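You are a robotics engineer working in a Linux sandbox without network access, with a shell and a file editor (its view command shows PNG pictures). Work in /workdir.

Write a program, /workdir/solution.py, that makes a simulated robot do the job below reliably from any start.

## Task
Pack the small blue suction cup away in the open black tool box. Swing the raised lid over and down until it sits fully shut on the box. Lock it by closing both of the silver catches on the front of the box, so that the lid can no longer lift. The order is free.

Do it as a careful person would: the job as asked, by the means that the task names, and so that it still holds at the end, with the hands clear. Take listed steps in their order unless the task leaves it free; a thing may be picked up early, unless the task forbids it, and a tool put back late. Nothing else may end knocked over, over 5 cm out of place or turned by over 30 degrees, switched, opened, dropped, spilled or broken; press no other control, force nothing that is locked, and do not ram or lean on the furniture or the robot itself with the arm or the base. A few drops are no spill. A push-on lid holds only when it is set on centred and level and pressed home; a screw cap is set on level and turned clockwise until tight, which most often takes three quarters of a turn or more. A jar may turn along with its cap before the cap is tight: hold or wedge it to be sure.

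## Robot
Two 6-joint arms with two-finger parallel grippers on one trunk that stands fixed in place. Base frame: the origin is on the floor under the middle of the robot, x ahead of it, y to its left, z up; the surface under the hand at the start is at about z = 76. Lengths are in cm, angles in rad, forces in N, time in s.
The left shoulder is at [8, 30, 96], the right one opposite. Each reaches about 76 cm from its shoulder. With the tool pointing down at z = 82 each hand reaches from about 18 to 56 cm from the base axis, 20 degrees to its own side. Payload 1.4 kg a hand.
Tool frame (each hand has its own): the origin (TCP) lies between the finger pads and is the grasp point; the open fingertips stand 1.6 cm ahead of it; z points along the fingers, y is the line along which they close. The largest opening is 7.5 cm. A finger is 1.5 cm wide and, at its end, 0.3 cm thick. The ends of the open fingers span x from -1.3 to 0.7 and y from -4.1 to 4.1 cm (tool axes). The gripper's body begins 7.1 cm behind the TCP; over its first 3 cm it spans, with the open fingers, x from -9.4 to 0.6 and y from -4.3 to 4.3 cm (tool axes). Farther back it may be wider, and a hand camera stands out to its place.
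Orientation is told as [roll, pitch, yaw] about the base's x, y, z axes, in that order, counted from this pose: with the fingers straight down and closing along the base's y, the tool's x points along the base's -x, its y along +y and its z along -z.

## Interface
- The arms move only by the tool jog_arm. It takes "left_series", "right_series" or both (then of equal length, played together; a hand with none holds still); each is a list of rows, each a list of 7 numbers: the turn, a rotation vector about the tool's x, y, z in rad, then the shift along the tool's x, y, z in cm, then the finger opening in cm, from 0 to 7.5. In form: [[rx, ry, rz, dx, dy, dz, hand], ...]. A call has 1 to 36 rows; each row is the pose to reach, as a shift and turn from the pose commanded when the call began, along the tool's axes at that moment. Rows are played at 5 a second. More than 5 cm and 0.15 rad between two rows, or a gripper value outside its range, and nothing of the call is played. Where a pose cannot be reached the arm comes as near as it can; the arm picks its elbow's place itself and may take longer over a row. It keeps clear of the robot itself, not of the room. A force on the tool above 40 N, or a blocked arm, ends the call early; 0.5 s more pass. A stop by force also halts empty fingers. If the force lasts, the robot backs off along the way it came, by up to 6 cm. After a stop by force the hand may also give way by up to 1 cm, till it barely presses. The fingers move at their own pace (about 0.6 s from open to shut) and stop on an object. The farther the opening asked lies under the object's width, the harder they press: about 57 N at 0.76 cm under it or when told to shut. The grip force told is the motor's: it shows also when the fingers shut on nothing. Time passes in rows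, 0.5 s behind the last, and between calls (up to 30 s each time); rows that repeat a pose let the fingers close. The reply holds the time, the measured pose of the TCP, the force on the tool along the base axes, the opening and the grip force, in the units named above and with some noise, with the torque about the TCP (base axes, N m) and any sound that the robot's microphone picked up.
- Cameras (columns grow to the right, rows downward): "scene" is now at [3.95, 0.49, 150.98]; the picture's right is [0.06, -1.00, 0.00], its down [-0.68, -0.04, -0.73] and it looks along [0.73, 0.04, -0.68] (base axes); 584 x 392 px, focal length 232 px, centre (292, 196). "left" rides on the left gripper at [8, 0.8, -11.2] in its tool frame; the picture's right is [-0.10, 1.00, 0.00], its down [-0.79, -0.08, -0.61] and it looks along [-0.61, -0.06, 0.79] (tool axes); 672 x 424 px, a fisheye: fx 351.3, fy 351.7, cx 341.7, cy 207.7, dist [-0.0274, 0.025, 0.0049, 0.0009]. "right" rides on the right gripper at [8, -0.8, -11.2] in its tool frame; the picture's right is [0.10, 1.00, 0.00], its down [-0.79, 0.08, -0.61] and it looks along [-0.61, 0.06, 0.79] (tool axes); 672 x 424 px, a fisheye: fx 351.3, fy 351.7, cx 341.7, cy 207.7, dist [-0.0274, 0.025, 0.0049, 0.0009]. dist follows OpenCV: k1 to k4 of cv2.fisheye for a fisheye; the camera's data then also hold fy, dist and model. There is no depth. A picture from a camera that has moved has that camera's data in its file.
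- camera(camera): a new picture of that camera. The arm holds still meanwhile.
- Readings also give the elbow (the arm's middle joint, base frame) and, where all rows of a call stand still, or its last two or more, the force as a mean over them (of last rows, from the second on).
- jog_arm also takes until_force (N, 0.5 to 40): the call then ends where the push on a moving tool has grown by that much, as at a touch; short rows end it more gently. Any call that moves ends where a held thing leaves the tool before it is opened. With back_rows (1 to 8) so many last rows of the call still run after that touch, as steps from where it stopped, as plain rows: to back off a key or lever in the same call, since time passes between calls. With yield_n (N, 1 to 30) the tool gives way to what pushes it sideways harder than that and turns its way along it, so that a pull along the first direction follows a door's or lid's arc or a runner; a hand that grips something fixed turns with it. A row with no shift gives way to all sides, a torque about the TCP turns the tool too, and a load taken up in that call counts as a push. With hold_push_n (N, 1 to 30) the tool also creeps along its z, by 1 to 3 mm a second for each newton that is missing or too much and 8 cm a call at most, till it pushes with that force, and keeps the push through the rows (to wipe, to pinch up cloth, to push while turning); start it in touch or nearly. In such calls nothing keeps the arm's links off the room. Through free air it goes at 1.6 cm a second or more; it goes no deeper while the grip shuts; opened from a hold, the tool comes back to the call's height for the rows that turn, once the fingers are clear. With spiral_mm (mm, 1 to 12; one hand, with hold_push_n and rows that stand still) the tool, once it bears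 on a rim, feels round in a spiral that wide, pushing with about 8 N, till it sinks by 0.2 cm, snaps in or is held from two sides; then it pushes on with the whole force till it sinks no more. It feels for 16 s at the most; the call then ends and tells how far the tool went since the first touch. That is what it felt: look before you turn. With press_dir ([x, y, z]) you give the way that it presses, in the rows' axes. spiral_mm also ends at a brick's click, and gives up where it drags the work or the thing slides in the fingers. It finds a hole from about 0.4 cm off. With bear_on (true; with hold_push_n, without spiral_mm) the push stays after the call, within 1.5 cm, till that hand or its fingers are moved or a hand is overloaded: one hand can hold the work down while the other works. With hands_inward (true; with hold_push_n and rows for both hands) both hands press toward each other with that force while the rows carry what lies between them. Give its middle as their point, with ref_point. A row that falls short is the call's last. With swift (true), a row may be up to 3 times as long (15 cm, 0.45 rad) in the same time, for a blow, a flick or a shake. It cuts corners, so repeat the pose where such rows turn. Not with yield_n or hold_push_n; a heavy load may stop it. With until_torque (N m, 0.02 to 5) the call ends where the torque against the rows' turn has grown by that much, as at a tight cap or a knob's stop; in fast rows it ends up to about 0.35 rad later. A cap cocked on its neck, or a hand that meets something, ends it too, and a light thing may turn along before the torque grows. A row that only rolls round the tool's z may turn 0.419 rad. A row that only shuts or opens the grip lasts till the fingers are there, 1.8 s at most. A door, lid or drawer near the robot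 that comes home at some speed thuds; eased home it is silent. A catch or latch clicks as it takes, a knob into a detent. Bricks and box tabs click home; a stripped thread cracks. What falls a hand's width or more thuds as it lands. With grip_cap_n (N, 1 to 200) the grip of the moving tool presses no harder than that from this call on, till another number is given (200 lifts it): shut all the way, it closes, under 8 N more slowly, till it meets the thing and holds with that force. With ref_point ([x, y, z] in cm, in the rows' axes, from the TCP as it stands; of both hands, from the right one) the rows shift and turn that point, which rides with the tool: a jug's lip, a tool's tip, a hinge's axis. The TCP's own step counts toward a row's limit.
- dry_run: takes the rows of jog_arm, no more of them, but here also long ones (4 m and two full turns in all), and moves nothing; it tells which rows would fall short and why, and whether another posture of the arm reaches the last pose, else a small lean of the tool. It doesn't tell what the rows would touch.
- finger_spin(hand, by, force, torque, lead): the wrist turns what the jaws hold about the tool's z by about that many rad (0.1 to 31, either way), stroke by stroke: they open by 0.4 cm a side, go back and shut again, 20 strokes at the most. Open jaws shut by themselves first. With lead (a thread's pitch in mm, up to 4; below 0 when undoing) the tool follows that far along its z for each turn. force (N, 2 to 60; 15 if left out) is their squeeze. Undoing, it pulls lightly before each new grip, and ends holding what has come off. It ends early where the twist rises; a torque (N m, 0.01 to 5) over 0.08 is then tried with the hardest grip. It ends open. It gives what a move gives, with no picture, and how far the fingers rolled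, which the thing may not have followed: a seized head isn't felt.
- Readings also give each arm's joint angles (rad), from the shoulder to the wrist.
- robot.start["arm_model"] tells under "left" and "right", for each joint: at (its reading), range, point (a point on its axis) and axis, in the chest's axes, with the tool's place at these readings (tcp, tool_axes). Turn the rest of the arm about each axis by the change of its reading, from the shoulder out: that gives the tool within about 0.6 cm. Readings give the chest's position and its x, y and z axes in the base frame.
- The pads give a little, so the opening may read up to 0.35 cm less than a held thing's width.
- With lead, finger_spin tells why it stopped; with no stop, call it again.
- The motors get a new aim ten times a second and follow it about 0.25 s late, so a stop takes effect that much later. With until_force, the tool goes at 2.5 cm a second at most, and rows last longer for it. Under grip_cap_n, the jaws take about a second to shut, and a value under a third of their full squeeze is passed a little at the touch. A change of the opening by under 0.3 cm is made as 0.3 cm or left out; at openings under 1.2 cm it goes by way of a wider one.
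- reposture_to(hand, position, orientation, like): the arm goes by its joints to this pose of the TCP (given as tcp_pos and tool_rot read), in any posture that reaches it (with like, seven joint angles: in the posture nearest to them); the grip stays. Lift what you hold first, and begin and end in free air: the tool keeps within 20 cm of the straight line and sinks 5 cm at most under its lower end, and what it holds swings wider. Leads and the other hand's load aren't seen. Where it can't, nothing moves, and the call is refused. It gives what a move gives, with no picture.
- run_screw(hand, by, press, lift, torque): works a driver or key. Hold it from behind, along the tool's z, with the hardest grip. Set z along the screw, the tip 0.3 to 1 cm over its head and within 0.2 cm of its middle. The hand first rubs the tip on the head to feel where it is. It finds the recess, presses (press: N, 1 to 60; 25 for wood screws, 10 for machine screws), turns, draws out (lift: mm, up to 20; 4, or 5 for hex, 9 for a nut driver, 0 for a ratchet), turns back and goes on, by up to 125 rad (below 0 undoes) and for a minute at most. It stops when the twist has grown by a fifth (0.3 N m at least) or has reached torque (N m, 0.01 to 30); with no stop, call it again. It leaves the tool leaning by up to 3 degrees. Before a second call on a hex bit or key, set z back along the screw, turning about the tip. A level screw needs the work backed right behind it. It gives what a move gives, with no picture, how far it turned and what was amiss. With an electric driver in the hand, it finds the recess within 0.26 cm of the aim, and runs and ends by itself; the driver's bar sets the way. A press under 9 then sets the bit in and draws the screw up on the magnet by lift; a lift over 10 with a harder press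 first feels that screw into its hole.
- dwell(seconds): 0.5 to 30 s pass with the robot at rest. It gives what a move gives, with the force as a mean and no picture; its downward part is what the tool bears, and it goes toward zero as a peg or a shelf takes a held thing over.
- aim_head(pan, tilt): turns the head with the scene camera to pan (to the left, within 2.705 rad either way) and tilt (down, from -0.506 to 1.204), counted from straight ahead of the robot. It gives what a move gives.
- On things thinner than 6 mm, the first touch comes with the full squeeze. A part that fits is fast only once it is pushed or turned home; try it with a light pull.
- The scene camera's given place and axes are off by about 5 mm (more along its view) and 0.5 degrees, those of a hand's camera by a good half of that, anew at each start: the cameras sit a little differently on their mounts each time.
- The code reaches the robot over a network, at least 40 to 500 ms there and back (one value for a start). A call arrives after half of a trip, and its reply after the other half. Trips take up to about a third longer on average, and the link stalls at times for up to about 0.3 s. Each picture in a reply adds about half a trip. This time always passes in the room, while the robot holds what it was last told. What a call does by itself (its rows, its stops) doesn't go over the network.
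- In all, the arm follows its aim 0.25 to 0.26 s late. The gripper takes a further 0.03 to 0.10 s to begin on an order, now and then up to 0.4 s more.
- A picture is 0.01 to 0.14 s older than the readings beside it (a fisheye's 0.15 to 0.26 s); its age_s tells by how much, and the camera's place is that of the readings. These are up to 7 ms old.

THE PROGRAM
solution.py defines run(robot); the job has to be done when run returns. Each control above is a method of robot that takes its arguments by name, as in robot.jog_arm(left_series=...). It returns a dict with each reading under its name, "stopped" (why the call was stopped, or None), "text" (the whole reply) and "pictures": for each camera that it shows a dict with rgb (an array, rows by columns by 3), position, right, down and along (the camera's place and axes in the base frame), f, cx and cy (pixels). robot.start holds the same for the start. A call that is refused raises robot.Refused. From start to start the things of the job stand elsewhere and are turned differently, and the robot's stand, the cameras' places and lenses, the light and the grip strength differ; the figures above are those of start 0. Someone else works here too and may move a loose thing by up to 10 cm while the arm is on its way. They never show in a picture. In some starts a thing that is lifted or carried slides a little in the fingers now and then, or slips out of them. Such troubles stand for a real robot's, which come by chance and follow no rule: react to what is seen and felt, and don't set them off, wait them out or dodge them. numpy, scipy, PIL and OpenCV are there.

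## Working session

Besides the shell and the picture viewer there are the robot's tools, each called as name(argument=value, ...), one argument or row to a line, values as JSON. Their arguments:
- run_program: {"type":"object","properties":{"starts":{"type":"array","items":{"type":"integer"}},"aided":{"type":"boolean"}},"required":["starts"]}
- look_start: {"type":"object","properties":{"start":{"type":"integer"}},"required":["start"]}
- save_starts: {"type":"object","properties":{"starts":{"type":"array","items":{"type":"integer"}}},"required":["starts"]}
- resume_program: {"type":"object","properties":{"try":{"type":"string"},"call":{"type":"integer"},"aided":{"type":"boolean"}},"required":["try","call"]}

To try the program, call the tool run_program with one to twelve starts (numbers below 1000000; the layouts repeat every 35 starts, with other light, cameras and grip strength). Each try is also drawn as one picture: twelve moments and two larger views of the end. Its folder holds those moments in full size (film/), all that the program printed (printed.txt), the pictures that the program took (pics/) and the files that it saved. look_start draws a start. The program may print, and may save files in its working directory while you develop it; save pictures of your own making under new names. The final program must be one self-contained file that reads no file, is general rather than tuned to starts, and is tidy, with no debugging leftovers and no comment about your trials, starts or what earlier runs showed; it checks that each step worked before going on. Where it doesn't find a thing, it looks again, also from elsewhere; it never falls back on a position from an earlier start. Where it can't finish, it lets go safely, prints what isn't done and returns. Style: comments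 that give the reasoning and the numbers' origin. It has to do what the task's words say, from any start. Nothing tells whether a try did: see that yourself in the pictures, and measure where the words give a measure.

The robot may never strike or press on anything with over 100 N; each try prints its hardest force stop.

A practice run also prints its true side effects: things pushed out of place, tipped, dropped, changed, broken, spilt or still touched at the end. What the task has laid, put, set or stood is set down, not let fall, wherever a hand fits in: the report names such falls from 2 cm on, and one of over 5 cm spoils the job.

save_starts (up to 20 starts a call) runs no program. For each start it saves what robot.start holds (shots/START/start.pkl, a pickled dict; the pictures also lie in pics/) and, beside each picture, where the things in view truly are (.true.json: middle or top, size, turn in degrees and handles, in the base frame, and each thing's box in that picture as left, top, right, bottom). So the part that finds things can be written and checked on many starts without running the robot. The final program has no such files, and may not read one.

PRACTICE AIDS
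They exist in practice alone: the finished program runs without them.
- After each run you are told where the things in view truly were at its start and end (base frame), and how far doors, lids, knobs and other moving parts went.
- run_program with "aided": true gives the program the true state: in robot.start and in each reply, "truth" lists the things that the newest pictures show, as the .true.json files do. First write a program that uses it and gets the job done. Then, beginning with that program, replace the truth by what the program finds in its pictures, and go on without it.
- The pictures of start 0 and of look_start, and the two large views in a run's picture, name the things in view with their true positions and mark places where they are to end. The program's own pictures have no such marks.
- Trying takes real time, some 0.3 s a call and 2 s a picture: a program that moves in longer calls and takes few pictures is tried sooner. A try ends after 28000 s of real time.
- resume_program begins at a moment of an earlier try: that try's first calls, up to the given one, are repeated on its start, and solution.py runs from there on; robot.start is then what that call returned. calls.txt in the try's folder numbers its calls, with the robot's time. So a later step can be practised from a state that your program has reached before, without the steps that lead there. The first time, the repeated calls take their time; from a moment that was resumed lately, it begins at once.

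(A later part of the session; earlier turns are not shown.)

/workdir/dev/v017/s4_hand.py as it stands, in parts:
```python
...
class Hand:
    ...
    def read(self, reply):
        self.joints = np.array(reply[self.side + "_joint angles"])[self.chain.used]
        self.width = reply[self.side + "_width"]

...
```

View /workdir/runs/019_start108/film.png

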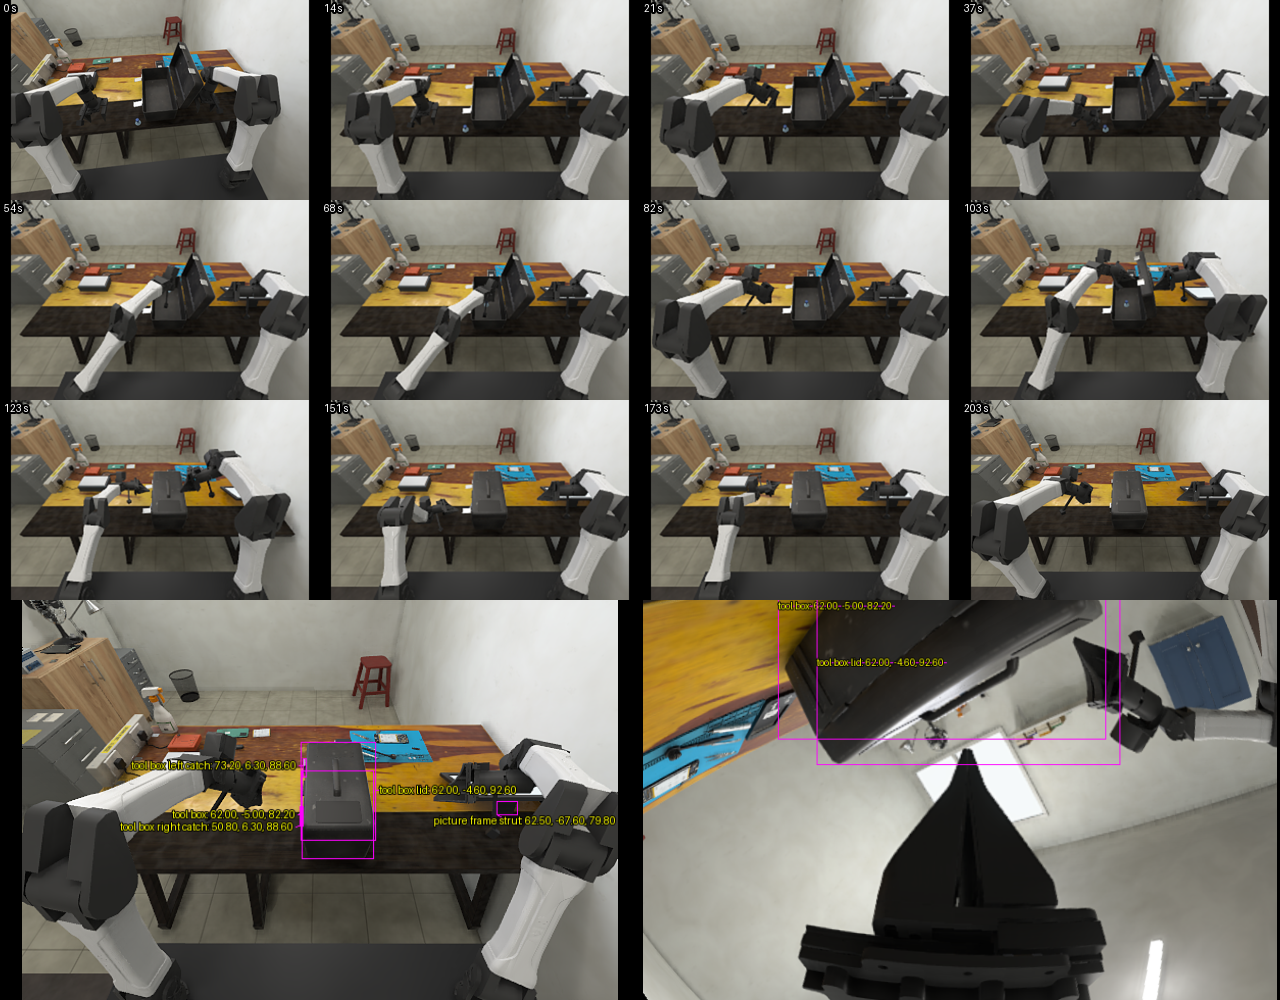

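```bash
cd /workdir/dev; cat > chk.py <<'E'
import sys,glob,cv2,numpy as np
ims=[]
for d in sorted(glob.glob('/workdir/runs/%03d_*'%int(sys.argv[1])),key=lambda d:int(d.split('start')[1])):
    S=sorted(glob.glob(d+'/pics/*_scene.png'));im=cv2.imread(S[-2])[110:300,215:385]
    im=cv2.resize(((im/255.)**.7*255).astype(np.uint8),None,fx=1.4,fy=1.4,interpolation=cv2.INTER_CUBIC)
    cv2.putText(im,d.split('start')[1],(3,15),0,.55,(0,255,255),2);ims.append(im)
    print(d.split('start')[1],len(S),len(glob.glob(d+'/pics/*_left.png')),repr(open(d+'/printed.txt').read()[:80]),end='; ')
while len(ims)%6:ims.append(ims[0]*0)
cv2.imwrite('/workdir/pics/s.png',np.vstack([np.hstack(ims[i:i+6]) for i in range(0,len(ims),6)]))
E
python chk.py 19
```

```text
105 6 11 ''; 106 6 11 ''; 107 6 12 ''; 108 6 12 ''; 109 6 11 ''; 110 6 12 ''; 111 6 12 ''; 112 6 12 ''; 113 6 12 ''; 114 6 11 ''; 115 6 12 ''; 116 6 12 ''; 
```

View /workdir/pics/s.png

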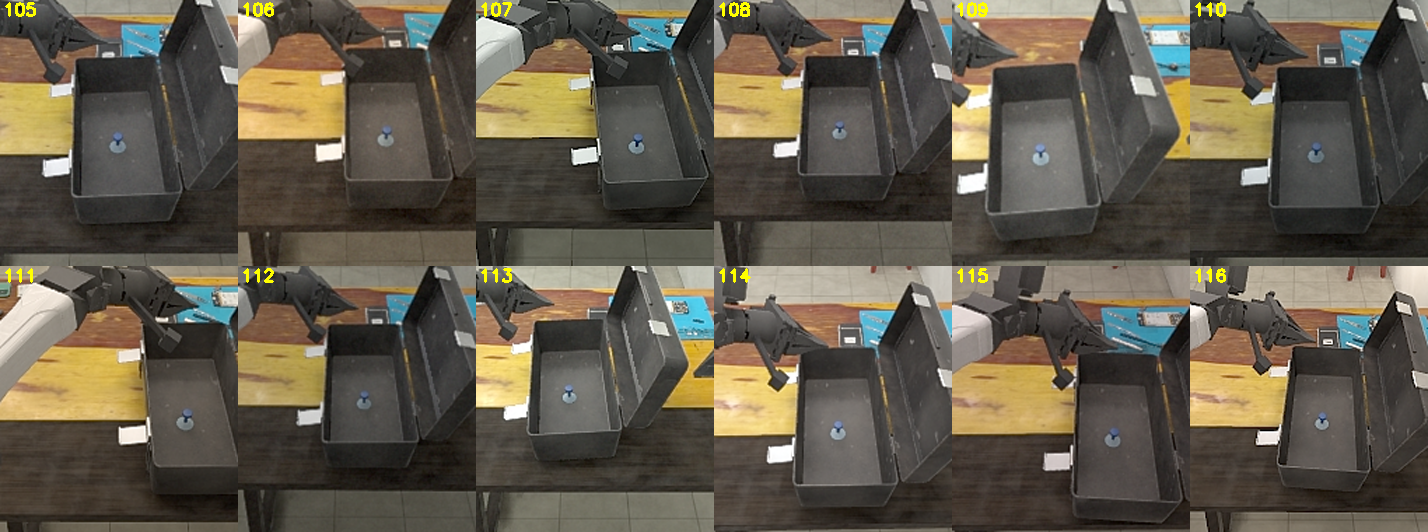

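run_program(
  starts=[117,118,119,120,121,122,123,124,125,126,127,128],
)

```text
start 117: the program ran to its end; ended at 180 s after 91 calls; force stops 0; side effects: none; picture: runs/020_start117/film.png
truly, at the start (base frame, cm): suction cup middle [60.6, 13.2, 78.1], turned -61.0 degrees; tool box middle [49.4, -3.0, 82.1], turned -178.0 degrees; tool box lid middle [50.0, -20.4, 97.9], turned to 105.0 degrees (shut 0.0, open 105.0); tool box left catch middle [60.1, 11.2, 85.4], turned to 100.0 degrees (shut 0.0, open 100.0); tool box right catch middle [37.7, 10.5, 85.4], turned to 100.0 degrees (shut 0.0, open 100.0); picture frame strut middle [57.5, -67.6, 79.8], turned to 0.0 degrees (shut -88.0, open 0.0)
truly, at the end (base frame, cm): tool box middle [49.5, -3.0, 82.2], turned -178.0 degrees; tool box lid middle [49.4, -2.6, 92.6], turned to -0.0 degrees (shut 0.0, open 105.0); tool box left catch middle [60.3, 8.6, 88.6], turned to 0.0 degrees (shut 0.0, open 100.0); tool box right catch middle [37.9, 7.9, 88.6], turned to 0.0 degrees (shut 0.0, open 100.0)
truly, parts that move: tool box lid turns from 0 (shut) to 105 (open) degrees: 105 at the start, -0 to 105 on the way, -0 at the end; tool box left catch turns from 0 (shut) to 100 (open) degrees: 100 at the start, -0 to 100 on the way, 0 at the end; tool box right catch turns from 0 (shut) to 100 (open) degrees: 100 at the start, 0 to 100 on the way, 0 at the end; picture frame strut turns from -88 (shut) to 0 (open) degrees: 0 at the start, 0 to 0 on the way, 0 at the end; screwdriver swivel cap turns from 0 (shut) to 360 (open) degrees: -0 at the start, -0 to -0 on the way, -0 at the end

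start 118: the program ran to its end; ended at 184 s after 89 calls; force stops 0; side effects: none; picture: runs/020_start118/film.png
truly, at the start (base frame, cm): suction cup middle [44.1, 22.4, 78.1], turned -19.0 degrees; tool box middle [52.0, -5.0, 82.1], turned -180.0 degrees; tool box lid middle [52.0, -22.4, 97.9], turned to 105.0 degrees (shut 0.0, open 105.0); tool box left catch middle [63.2, 8.8, 85.4], turned to 100.0 degrees (shut 0.0, open 100.0); tool box right catch middle [40.8, 8.8, 85.4], turned to 100.0 degrees (shut 0.0, open 100.0); picture frame strut middle [52.5, -67.6, 79.8], turned to 0.0 degrees (shut -88.0, open 0.0); warming plate middle [73.5, 55.0, 79.4], turned 90.0 degrees; picture frame middle [60.3, -67.6, 81.8], turned 90.0 degrees
truly, at the end (base frame, cm): tool box middle [52.0, -5.0, 82.2], turned 180.0 degrees; tool box lid middle [52.0, -4.6, 92.6], turned to -0.0 degrees (shut 0.0, open 105.0); tool box left catch middle [63.2, 6.3, 88.6], turned to 0.0 degrees (shut 0.0, open 100.0); tool box right catch middle [40.8, 6.3, 88.6], turned to 0.0 degrees (shut 0.0, open 100.0); picture frame strut middle [52.5, -67.6, 79.8], turned to 0.0 degrees (shut -88.0, open 0.0)
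truly, parts that move: tool box lid turns from 0 (shut) to 105 (open) degrees: 105 at the start, -0 to 105 on the way, -0 at the end; tool box left catch turns from 0 (shut) to 100 (open) degrees: 100 at the start, -0 to 100 on the way, 0 at the end; tool box right catch turns from 0 (shut) to 100 (open) degrees: 100 at the start, 0 to 100 on the way, 0 at the end; picture frame strut turns from -88 (shut) to 0 (open) degrees: 0 at the start, 0 to 0 on the way, 0 at the end; screwdriver swivel cap turns from 0 (shut) to 360 (open) degrees: -0 at the start, -0 to -0 on the way, -0 at the end

start 119: the program ran to its end; ended at 182 s after 91 calls; force stops 0; side effects: none; picture: runs/020_start119/film.png
truly, at the start (base frame, cm): suction cup middle [52.9, 20.5, 78.1], turned 110.0 degrees; tool box middle [52.0, -5.0, 82.1], turned -180.0 degrees; tool box lid middle [52.0, -22.4, 97.9], turned to 105.0 degrees (shut 0.0, open 105.0); tool box left catch middle [63.2, 8.8, 85.4], turned to 100.0 degrees (shut 0.0, open 100.0); tool box right catch middle [40.8, 8.8, 85.4], turned to 100.0 degrees (shut 0.0, open 100.0); picture frame strut middle [52.5, -67.6, 79.8], turned to 0.0 degrees (shut -88.0, open 0.0); picture frame middle [60.3, -67.6, 81.8], turned 90.0 degrees; warming plate middle [73.5, 55.0, 79.4], turned 90.0 degrees
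truly, at the end (base frame, cm): tool box middle [52.0, -4.9, 82.2], turned -180.0 degrees; tool box lid middle [52.0, -4.6, 92.6], turned to -0.0 degrees (shut 0.0, open 105.0); tool box left catch middle [63.2, 6.4, 88.6], turned to 0.0 degrees (shut 0.0, open 100.0); tool box right catch middle [40.8, 6.3, 88.6], turned to 0.0 degrees (shut 0.0, open 100.0); picture frame strut middle [52.5, -67.6, 79.8], turned to 0.0 degrees (shut -88.0, open 0.0)
truly, parts that move: tool box lid turns from 0 (shut) to 105 (open) degrees: 105 at the start, -0 to 105 on the way, -0 at the end; tool box left catch turns from 0 (shut) to 100 (open) degrees: 100 at the start, 0 to 100 on the way, 0 at the end; tool box right catch turns from 0 (shut) to 100 (open) degrees: 100 at the start, 0 to 100 on the way, 0 at the end; picture frame strut turns from -88 (shut) to 0 (open) degrees: 0 at the start, 0 to 0 on the way, 0 at the end; screwdriver swivel cap turns from 0 (shut) to 360 (open) degrees: -0 at the start, -0 to -0 on the way, -0 at the end

start 120: the program ran to its end; ended at 167 s after 90 calls; force stops 0; side effects: none; picture: runs/020_start120/film.png
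truly, at the start (base frame, cm): suction cup middle [50.3, 8.9, 78.1], turned 133.0 degrees; tool box middle [56.0, -15.3, 82.1], turned 176.0 degrees; tool box lid middle [54.8, -32.7, 97.9], turned to 105.0 degrees (shut 0.0, open 105.0); tool box left catch middle [68.1, -2.3, 85.4], turned to 100.0 degrees (shut 0.0, open 100.0); tool box right catch middle [45.8, -0.7, 85.4], turned to 100.0 degrees (shut 0.0, open 100.0); picture frame strut middle [52.5, -72.6, 79.8], turned to 0.0 degrees (shut -88.0, open 0.0); picture frame middle [60.3, -72.6, 81.8], turned 90.0 degrees; warming plate middle [73.5, 50.0, 79.4], turned 90.0 degrees
truly, at the end (base frame, cm): tool box middle [56.0, -15.2, 82.2], turned 176.0 degrees; tool box lid middle [56.0, -14.9, 92.6], turned to -0.0 degrees (shut 0.0, open 105.0); tool box left catch middle [68.0, -4.8, 88.6], turned to 0.0 degrees (shut 0.0, open 100.0); tool box right catch middle [45.6, -3.2, 88.6], turned to 0.0 degrees (shut 0.0, open 100.0); picture frame strut middle [52.5, -72.6, 79.8], turned to 0.0 degrees (shut -88.0, open 0.0); picture frame middle [60.3, -72.6, 81.8], turned 90.0 degrees
truly, parts that move: tool box lid turns from 0 (shut) to 105 (open) degrees: 105 at the start, -0 to 105 on the way, -0 at the end; tool box left catch turns from 0 (shut) to 100 (open) degrees: 100 at the start, -0 to 100 on the way, 0 at the end; tool box right catch turns from 0 (shut) to 100 (open) degrees: 100 at the start, -0 to 100 on the way, 0 at the end; picture frame strut turns from -88 (shut) to 0 (open) degrees: 0 at the start, 0 to 0 on the way, 0 at the end; screwdriver swivel cap turns from 0 (shut) to 360 (open) degrees: -0 at the start, -0 to -0 on the way, -0 at the end; sprung arm of the tweezers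 turns from 4 (shut) to 0 (open) degrees: 4.2 at the start, 4.2 to 4.2 on the way, 4.2 at the end

start 121: the program ran to its end; ended at 188 s after 97 calls; force stops 0; side effects: none; picture: runs/020_start121/film.png
truly, at the start (base frame, cm): suction cup middle [40.5, 26.8, 78.1], turned -157.0 degrees; tool box middle [54.7, -13.9, 82.1], turned 178.0 degrees; tool box lid middle [54.2, -31.3, 97.9], turned to 105.0 degrees (shut 0.0, open 105.0); tool box left catch middle [66.3, -0.4, 85.4], turned to 100.0 degrees (shut 0.0, open 100.0); tool box right catch middle [43.9, 0.2, 85.4], turned to 100.0 degrees (shut 0.0, open 100.0); picture frame strut middle [57.5, -67.6, 79.8], turned to 0.0 degrees (shut -88.0, open 0.0); picture frame middle [65.3, -67.6, 81.8], turned 90.0 degrees
truly, at the end (base frame, cm): tool box middle [54.7, -13.8, 82.2], turned 179.0 degrees; tool box lid middle [54.7, -13.5, 92.6], turned to -0.0 degrees (shut 0.0, open 105.0); tool box left catch middle [66.2, -2.9, 88.6], turned to 0.1 degrees (shut 0.0, open 100.0); tool box right catch middle [43.8, -2.3, 88.6], turned to 0.0 degrees (shut 0.0, open 100.0); picture frame middle [65.3, -67.6, 81.8], turned 90.0 degrees
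truly, parts that move: tool box lid turns from 0 (shut) to 105 (open) degrees: 105 at the start, -0 to 105 on the way, -0 at the end; tool box left catch turns from 0 (shut) to 100 (open) degrees: 100 at the start, 0.1 to 100 on the way, 0.1 at the end; tool box right catch turns from 0 (shut) to 100 (open) degrees: 100 at the start, 0 to 100 on the way, 0 at the end; picture frame strut turns from -88 (shut) to 0 (open) degrees: 0 at the start, 0 to 0 on the way, 0 at the end; screwdriver swivel cap turns from 0 (shut) to 360 (open) degrees: -0 at the start, -0 to -0 on the way, -0 at the end; sprung arm of the tweezers turns from 4 (shut) to 0 (open) degrees: 4.2 at the start, 4.2 to 4.2 on the way, 4.2 at the end

start 122: the program ran to its end; ended at 163 s after 93 calls; force stops 0; side effects: none; picture: runs/020_start122/film.png
truly, at the start (base frame, cm): suction cup middle [36.0, 16.9, 78.1], turned 147.0 degrees; tool box middle [53.8, -7.5, 82.1], turned -179.0 degrees; tool box lid middle [54.0, -24.9, 97.9], turned to 105.0 degrees (shut 0.0, open 105.0); tool box left catch middle [64.8, 6.5, 85.4], turned to 100.0 degrees (shut 0.0, open 100.0); tool box right catch middle [42.4, 6.2, 85.4], turned to 100.0 degrees (shut 0.0, open 100.0); picture frame strut middle [57.5, -67.6, 79.8], turned to 0.0 degrees (shut -88.0, open 0.0); picture frame middle [65.3, -67.6, 81.8], turned 90.0 degrees
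truly, at the end (base frame, cm): tool box middle [53.8, -7.5, 82.2], turned -179.0 degrees; tool box lid middle [53.8, -7.1, 92.6], turned to -0.0 degrees (shut 0.0, open 105.0); tool box left catch middle [64.9, 3.9, 88.6], turned to 0.0 degrees (shut 0.0, open 100.0); tool box right catch middle [42.5, 3.6, 88.6], turned to 0.0 degrees (shut 0.0, open 100.0)
truly, parts that move: tool box lid turns from 0 (shut) to 105 (open) degrees: 105 at the start, -0 to 105 on the way, -0 at the end; tool box left catch turns from 0 (shut) to 100 (open) degrees: 100 at the start, -0 to 100 on the way, 0 at the end; tool box right catch turns from 0 (shut) to 100 (open) degrees: 100 at the start, -0 to 100 on the way, 0 at the end; picture frame strut turns from -88 (shut) to 0 (open) degrees: 0 at the start, 0 to 0 on the way, 0 at the end; screwdriver swivel cap turns from 0 (shut) to 360 (open) degrees: -0 at the start, -0 to -0 on the way, -0 at the end

start 123: the program ran to its end; ended at 179 s after 90 calls; force stops 0; side effects: none; picture: runs/020_start123/film.png
truly, at the start (base frame, cm): suction cup middle [50.2, 8.7, 78.1], turned 65.0 degrees; tool box middle [57.0, -10.0, 82.1], turned -180.0 degrees; tool box lid middle [57.0, -27.4, 97.9], turned to 105.0 degrees (shut 0.0, open 105.0); tool box left catch middle [68.2, 3.8, 85.4], turned to 100.0 degrees (shut 0.0, open 100.0); tool box right catch middle [45.8, 3.8, 85.4], turned to 100.0 degrees (shut 0.0, open 100.0); picture frame strut middle [57.5, -72.6, 79.8], turned to 0.0 degrees (shut -88.0, open 0.0); picture frame middle [65.3, -72.6, 81.8], turned 90.0 degrees; warming plate middle [78.5, 50.0, 79.4], turned 90.0 degrees
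truly, at the end (base frame, cm): tool box middle [57.0, -9.9, 82.2], turned 180.0 degrees; tool box lid middle [57.0, -9.6, 92.6], turned to -0.0 degrees (shut 0.0, open 105.0); tool box left catch middle [68.2, 1.3, 88.6], turned to 0.0 degrees (shut 0.0, open 100.0); tool box right catch middle [45.8, 1.3, 88.6], turned to 0.0 degrees (shut 0.0, open 100.0); picture frame strut middle [57.5, -72.6, 79.8], turned to 0.0 degrees (shut -88.0, open 0.0)
truly, parts that move: tool box lid turns from 0 (shut) to 105 (open) degrees: 105 at the start, -0 to 105 on the way, -0 at the end; tool box left catch turns from 0 (shut) to 100 (open) degrees: 100 at the start, -0 to 100 on the way, 0 at the end; tool box right catch turns from 0 (shut) to 100 (open) degrees: 100 at the start, -0 to 100 on the way, 0 at the end; picture frame strut turns from -88 (shut) to 0 (open) degrees: 0 at the start, 0 to 0 on the way, 0 at the end; screwdriver swivel cap turns from 0 (shut) to 360 (open) degrees: -0 at the start, -0 to -0 on the way, -0 at the end

start 124: the program ran to its end; ended at 171 s after 94 calls; force stops 0; side effects: none; picture: runs/020_start124/film.png
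truly, at the start (base frame, cm): suction cup middle [41.4, 19.6, 78.1], turned 133.0 degrees; tool box middle [62.2, -4.9, 82.2], turned -180.0 degrees; tool box lid middle [62.2, -22.4, 97.9], turned to 105.0 degrees (shut 0.0, open 105.0); tool box left catch middle [73.3, 9.0, 85.4], turned to 100.0 degrees (shut 0.0, open 100.0); tool box right catch middle [50.9, 8.9, 85.4], turned to 100.0 degrees (shut 0.0, open 100.0); picture frame strut middle [62.5, -67.6, 79.8], turned to 0.0 degrees (shut -88.0, open 0.0)
truly, at the end (base frame, cm): tool box middle [62.2, -4.9, 82.2], turned -180.0 degrees; tool box lid middle [62.2, -4.5, 92.6], turned to -0.0 degrees (shut 0.0, open 105.0); tool box left catch middle [73.4, 6.4, 88.6], turned to 0.0 degrees (shut 0.0, open 100.0); tool box right catch middle [51.0, 6.4, 88.6], turned to 0.0 degrees (shut 0.0, open 100.0); picture frame strut middle [62.5, -67.6, 79.8], turned to 0.0 degrees (shut -88.0, open 0.0)
truly, parts that move: tool box lid turns from 0 (shut) to 105 (open) degrees: 105 at the start, -0 to 105 on the way, -0 at the end; tool box left catch turns from 0 (shut) to 100 (open) degrees: 100 at the start, -0 to 100 on the way, 0 at the end; tool box right catch turns from 0 (shut) to 100 (open) degrees: 100 at the start, -0 to 100 on the way, 0 at the end; picture frame strut turns from -88 (shut) to 0 (open) degrees: 0 at the start, 0 to 0 on the way, 0 at the end; screwdriver swivel cap turns from 0 (shut) to 360 (open) degrees: -0 at the start, -0 to -0 on the way, -0 at the end

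start 125: the program ran to its end; ended at 185 s after 96 calls; force stops 0; side effects: none; picture: runs/020_start125/film.png
truly, at the start (base frame, cm): suction cup middle [53.4, 23.1, 78.1], turned 1.0 degrees; tool box middle [62.0, -10.0, 82.1], turned -180.0 degrees; tool box lid middle [62.0, -27.4, 97.9], turned to 105.0 degrees (shut 0.0, open 105.0); tool box left catch middle [73.2, 3.8, 85.4], turned to 100.0 degrees (shut 0.0, open 100.0); tool box right catch middle [50.8, 3.8, 85.4], turned to 100.0 degrees (shut 0.0, open 100.0); picture frame strut middle [62.5, -72.6, 79.8], turned to 0.0 degrees (shut -88.0, open 0.0)
truly, at the end (base frame, cm): tool box middle [62.0, -10.0, 82.2], turned 180.0 degrees; tool box lid middle [62.0, -9.6, 92.6], turned to -0.0 degrees (shut 0.0, open 105.0); tool box left catch middle [73.2, 1.2, 88.6], turned to 0.0 degrees (shut 0.0, open 100.0); tool box right catch middle [50.8, 1.3, 88.6], turned to 0.0 degrees (shut 0.0, open 100.0); picture frame strut middle [62.5, -72.6, 79.8], turned to 0.0 degrees (shut -88.0, open 0.0)
truly, parts that move: tool box lid turns from 0 (shut) to 105 (open) degrees: 105 at the start, -0 to 105 on the way, -0 at the end; tool box left catch turns from 0 (shut) to 100 (open) degrees: 100 at the start, -0 to 100 on the way, 0 at the end; tool box right catch turns from 0 (shut) to 100 (open) degrees: 100 at the start, 0 to 100 on the way, 0 at the end; picture frame strut turns from -88 (shut) to 0 (open) degrees: 0 at the start, 0 to 0 on the way, 0 at the end; screwdriver swivel cap turns from 0 (shut) to 360 (open) degrees: -0 at the start, -0 to -0 on the way, -0 at the end

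start 126: the program ran to its end; ended at 184 s after 87 calls; force stops 0; side effects: none; picture: runs/020_start126/film.png
truly, at the start (base frame, cm): suction cup middle [36.6, 13.4, 78.1], turned 149.0 degrees; tool box middle [52.0, -5.0, 82.1], turned -180.0 degrees; tool box lid middle [52.0, -22.4, 97.9], turned to 105.0 degrees (shut 0.0, open 105.0); tool box left catch middle [63.2, 8.8, 85.4], turned to 100.0 degrees (shut 0.0, open 100.0); tool box right catch middle [40.8, 8.8, 85.4], turned to 100.0 degrees (shut 0.0, open 100.0); picture frame strut middle [52.5, -67.6, 79.8], turned to 0.0 degrees (shut -88.0, open 0.0); warming plate middle [73.5, 55.0, 79.4], turned 90.0 degrees; picture frame middle [60.3, -67.6, 81.8], turned 90.0 degrees
truly, at the end (base frame, cm): tool box middle [52.0, -5.0, 82.2], turned 180.0 degrees; tool box lid middle [52.0, -4.6, 92.6], turned to -0.0 degrees (shut 0.0, open 105.0); tool box left catch middle [63.2, 6.2, 88.6], turned to 0.0 degrees (shut 0.0, open 100.0); tool box right catch middle [40.8, 6.3, 88.6], turned to 0.0 degrees (shut 0.0, open 100.0); picture frame strut middle [52.5, -67.6, 79.8], turned to 0.0 degrees (shut -88.0, open 0.0)
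truly, parts that move: tool box lid turns from 0 (shut) to 105 (open) degrees: 105 at the start, -0 to 105 on the way, -0 at the end; tool box left catch turns from 0 (shut) to 100 (open) degrees: 100 at the start, -0 to 100 on the way, 0 at the end; tool box right catch turns from 0 (shut) to 100 (open) degrees: 100 at the start, 0 to 100 on the way, 0 at the end; picture frame strut turns from -88 (shut) to 0 (open) degrees: 0 at the start, 0 to 0 on the way, 0 at the end; screwdriver swivel cap turns from 0 (shut) to 360 (open) degrees: -0 at the start, -0 to -0 on the way, -0 at the end

start 127: the program ran to its end; ended at 194 s after 92 calls; force stops 0; side effects: none; picture: runs/020_start127/film.png
truly, at the start (base frame, cm): suction cup middle [63.6, 17.8, 78.1], turned 26.0 degrees; tool box middle [62.0, 0.0, 82.1], turned -180.0 degrees; tool box lid middle [62.0, -17.4, 97.9], turned to 105.0 degrees (shut 0.0, open 105.0); tool box left catch middle [73.2, 13.8, 85.4], turned to 100.0 degrees (shut 0.0, open 100.0); tool box right catch middle [50.8, 13.8, 85.4], turned to 100.0 degrees (shut 0.0, open 100.0); picture frame strut middle [62.5, -62.6, 79.8], turned to 0.0 degrees (shut -88.0, open 0.0)
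truly, at the end (base frame, cm): tool box middle [62.0, 0.1, 82.2], turned -180.0 degrees; tool box lid middle [62.0, 0.5, 92.6], turned to -0.0 degrees (shut 0.0, open 105.0); tool box left catch middle [73.1, 11.4, 88.6], turned to 0.0 degrees (shut 0.0, open 100.0); tool box right catch middle [50.7, 11.3, 88.6], turned to 0.0 degrees (shut 0.0, open 100.0); picture frame strut middle [62.5, -62.6, 79.8], turned to 0.0 degrees (shut -88.0, open 0.0)
truly, parts that move: tool box lid turns from 0 (shut) to 105 (open) degrees: 105 at the start, -0 to 105 on the way, -0 at the end; tool box left catch turns from 0 (shut) to 100 (open) degrees: 100 at the start, -0 to 100 on the way, 0 at the end; tool box right catch turns from 0 (shut) to 100 (open) degrees: 100 at the start, -0 to 100 on the way, 0 at the end; picture frame strut turns from -88 (shut) to 0 (open) degrees: 0 at the start, 0 to 0 on the way, 0 at the end; screwdriver swivel cap turns from 0 (shut) to 360 (open) degrees: -0 at the start, -0 to -0 on the way, -0 at the end

start 128: the program ran to its end; ended at 156 s after 91 calls; force stops 0; side effects: none; picture: runs/020_start128/film.png
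truly, at the start (base frame, cm): suction cup middle [48.5, 13.9, 78.1], turned -60.0 degrees; tool box middle [57.0, -5.0, 82.1], turned -180.0 degrees; tool box lid middle [57.0, -22.4, 97.9], turned to 105.0 degrees (shut 0.0, open 105.0); tool box left catch middle [68.2, 8.8, 85.4], turned to 100.0 degrees (shut 0.0, open 100.0); tool box right catch middle [45.8, 8.8, 85.4], turned to 100.0 degrees (shut 0.0, open 100.0); picture frame strut middle [57.5, -67.6, 79.8], turned to 0.0 degrees (shut -88.0, open 0.0)
truly, at the end (base frame, cm): tool box middle [57.0, -4.9, 82.2], turned -180.0 degrees; tool box lid middle [57.0, -4.5, 92.6], turned to -0.0 degrees (shut 0.0, open 105.0); tool box left catch middle [68.2, 6.4, 88.6], turned to 0.1 degrees (shut 0.0, open 100.0); tool box right catch middle [45.8, 6.4, 88.6], turned to 0.0 degrees (shut 0.0, open 100.0); picture frame strut middle [57.5, -67.6, 79.8], turned to 0.0 degrees (shut -88.0, open 0.0)
truly, parts that move: tool box lid turns from 0 (shut) to 105 (open) degrees: 105 at the start, -0 to 105 on the way, -0 at the end; tool box left catch turns from 0 (shut) to 100 (open) degrees: 100 at the start, 0.1 to 100 on the way, 0.1 at the end; tool box right catch turns from 0 (shut) to 100 (open) degrees: 100 at the start, 0 to 100 on the way, 0 at the end; picture frame strut turns from -88 (shut) to 0 (open) degrees: 0 at the start, 0 to 0 on the way, 0 at the end; screwdriver swivel cap turns from 0 (shut) to 360 (open) degrees: -0 at the start, -0 to -0 on the way, -0 at the end
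```

```bash
cd /workdir/dev; python chk.py 20
```

```text
117 6 11 ''; 118 6 12 ''; 119 6 11 ''; 120 6 12 ''; 121 6 12 ''; 122 6 12 ''; 123 6 11 ''; 124 6 12 ''; 125 6 12 ''; 126 6 12 ''; 127 6 11 ''; 128 6 12 ''; 
```

View /workdir/pics/s.png

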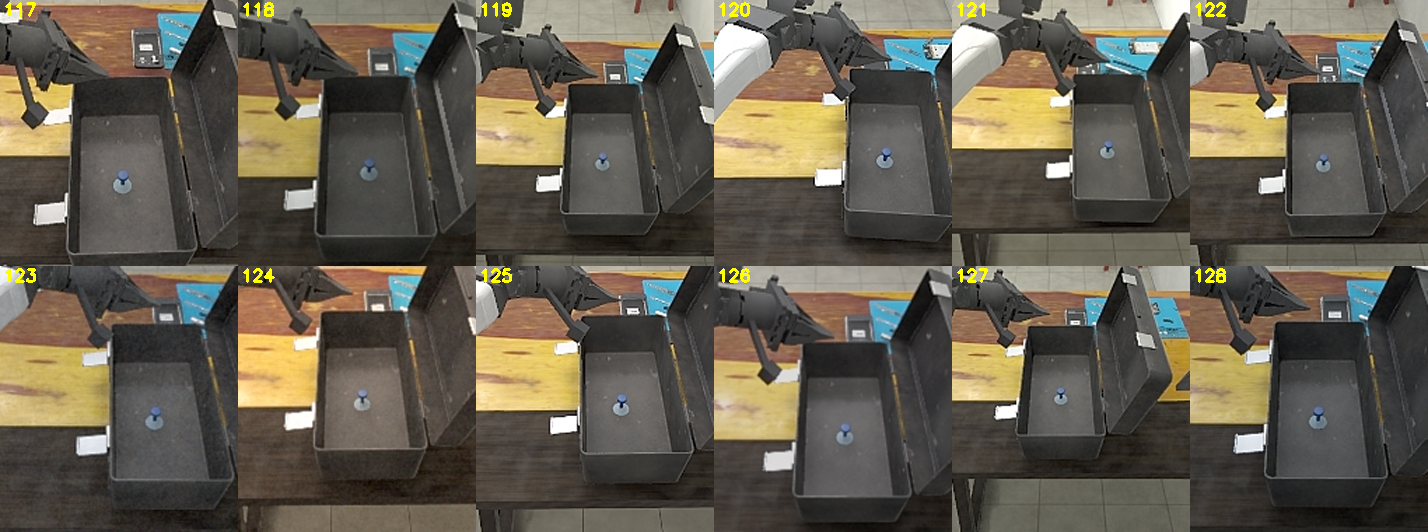

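```bash
cd /workdir/runs; for d in 018_start75 017_start66; do echo $d; grep ' cup ' $d/notes.txt | head -6 | cut -c1-110; done
```

```text
018_start75
9 cup None | [57.0,-5.0,82.1] [42.5,24.8,78.1] 105.0 100.0 100.0
12 cup ([41.98 26.3  80.2 ] None) | [57.0,-5.0,82.1] [42.5,24.8,78.1] 105.0 100.0 100.0
15 cup ([42.04 25.93 80.2 ] None) | [57.0,-5.0,82.1] [42.5,24.8,78.1] 105.0 100.0 100.0
19 cup ([45.74 22.44 79.98] None) | [57.0,-5.0,82.1] [46.2,21.4,78.1] 105.0 100.0 100.0
25 cup None | [57.0,-5.0,82.1] [46.2,21.4,78.1] 105.0 100.0 100.0
28 cup ([45.56 22.82 80.15] None) | [57.0,-5.0,82.1] [46.2,21.4,78.1] 105.0 100.0 100.0
017_start66
9 cup None | [60.8,-5.5,82.1] [40.6,20.9,78.1] 105.0 100.0 100.0
12 cup ([39.61 21.72 79.78] None) | [60.8,-5.5,82.1] [40.6,20.9,78.1] 105.0 100.0 100.0
15 cup ([39.48 21.24 80.06] None) | [60.8,-5.5,82.1] [40.6,20.9,78.1] 105.0 100.0 100.0
19 cup ([45.5  25.55 80.03] None) | [60.8,-5.5,82.1] [46.2,25.1,78.1] 105.0 100.0 100.0
25 cup None | [60.8,-5.5,82.1] [46.2,25.1,78.1] 105.0 100.0 100.0
28 cup ([45.35 25.81 80.07] None) | [60.8,-5.5,82.1] [46.2,25.1,78.1] 105.0 100.0 100.0
```

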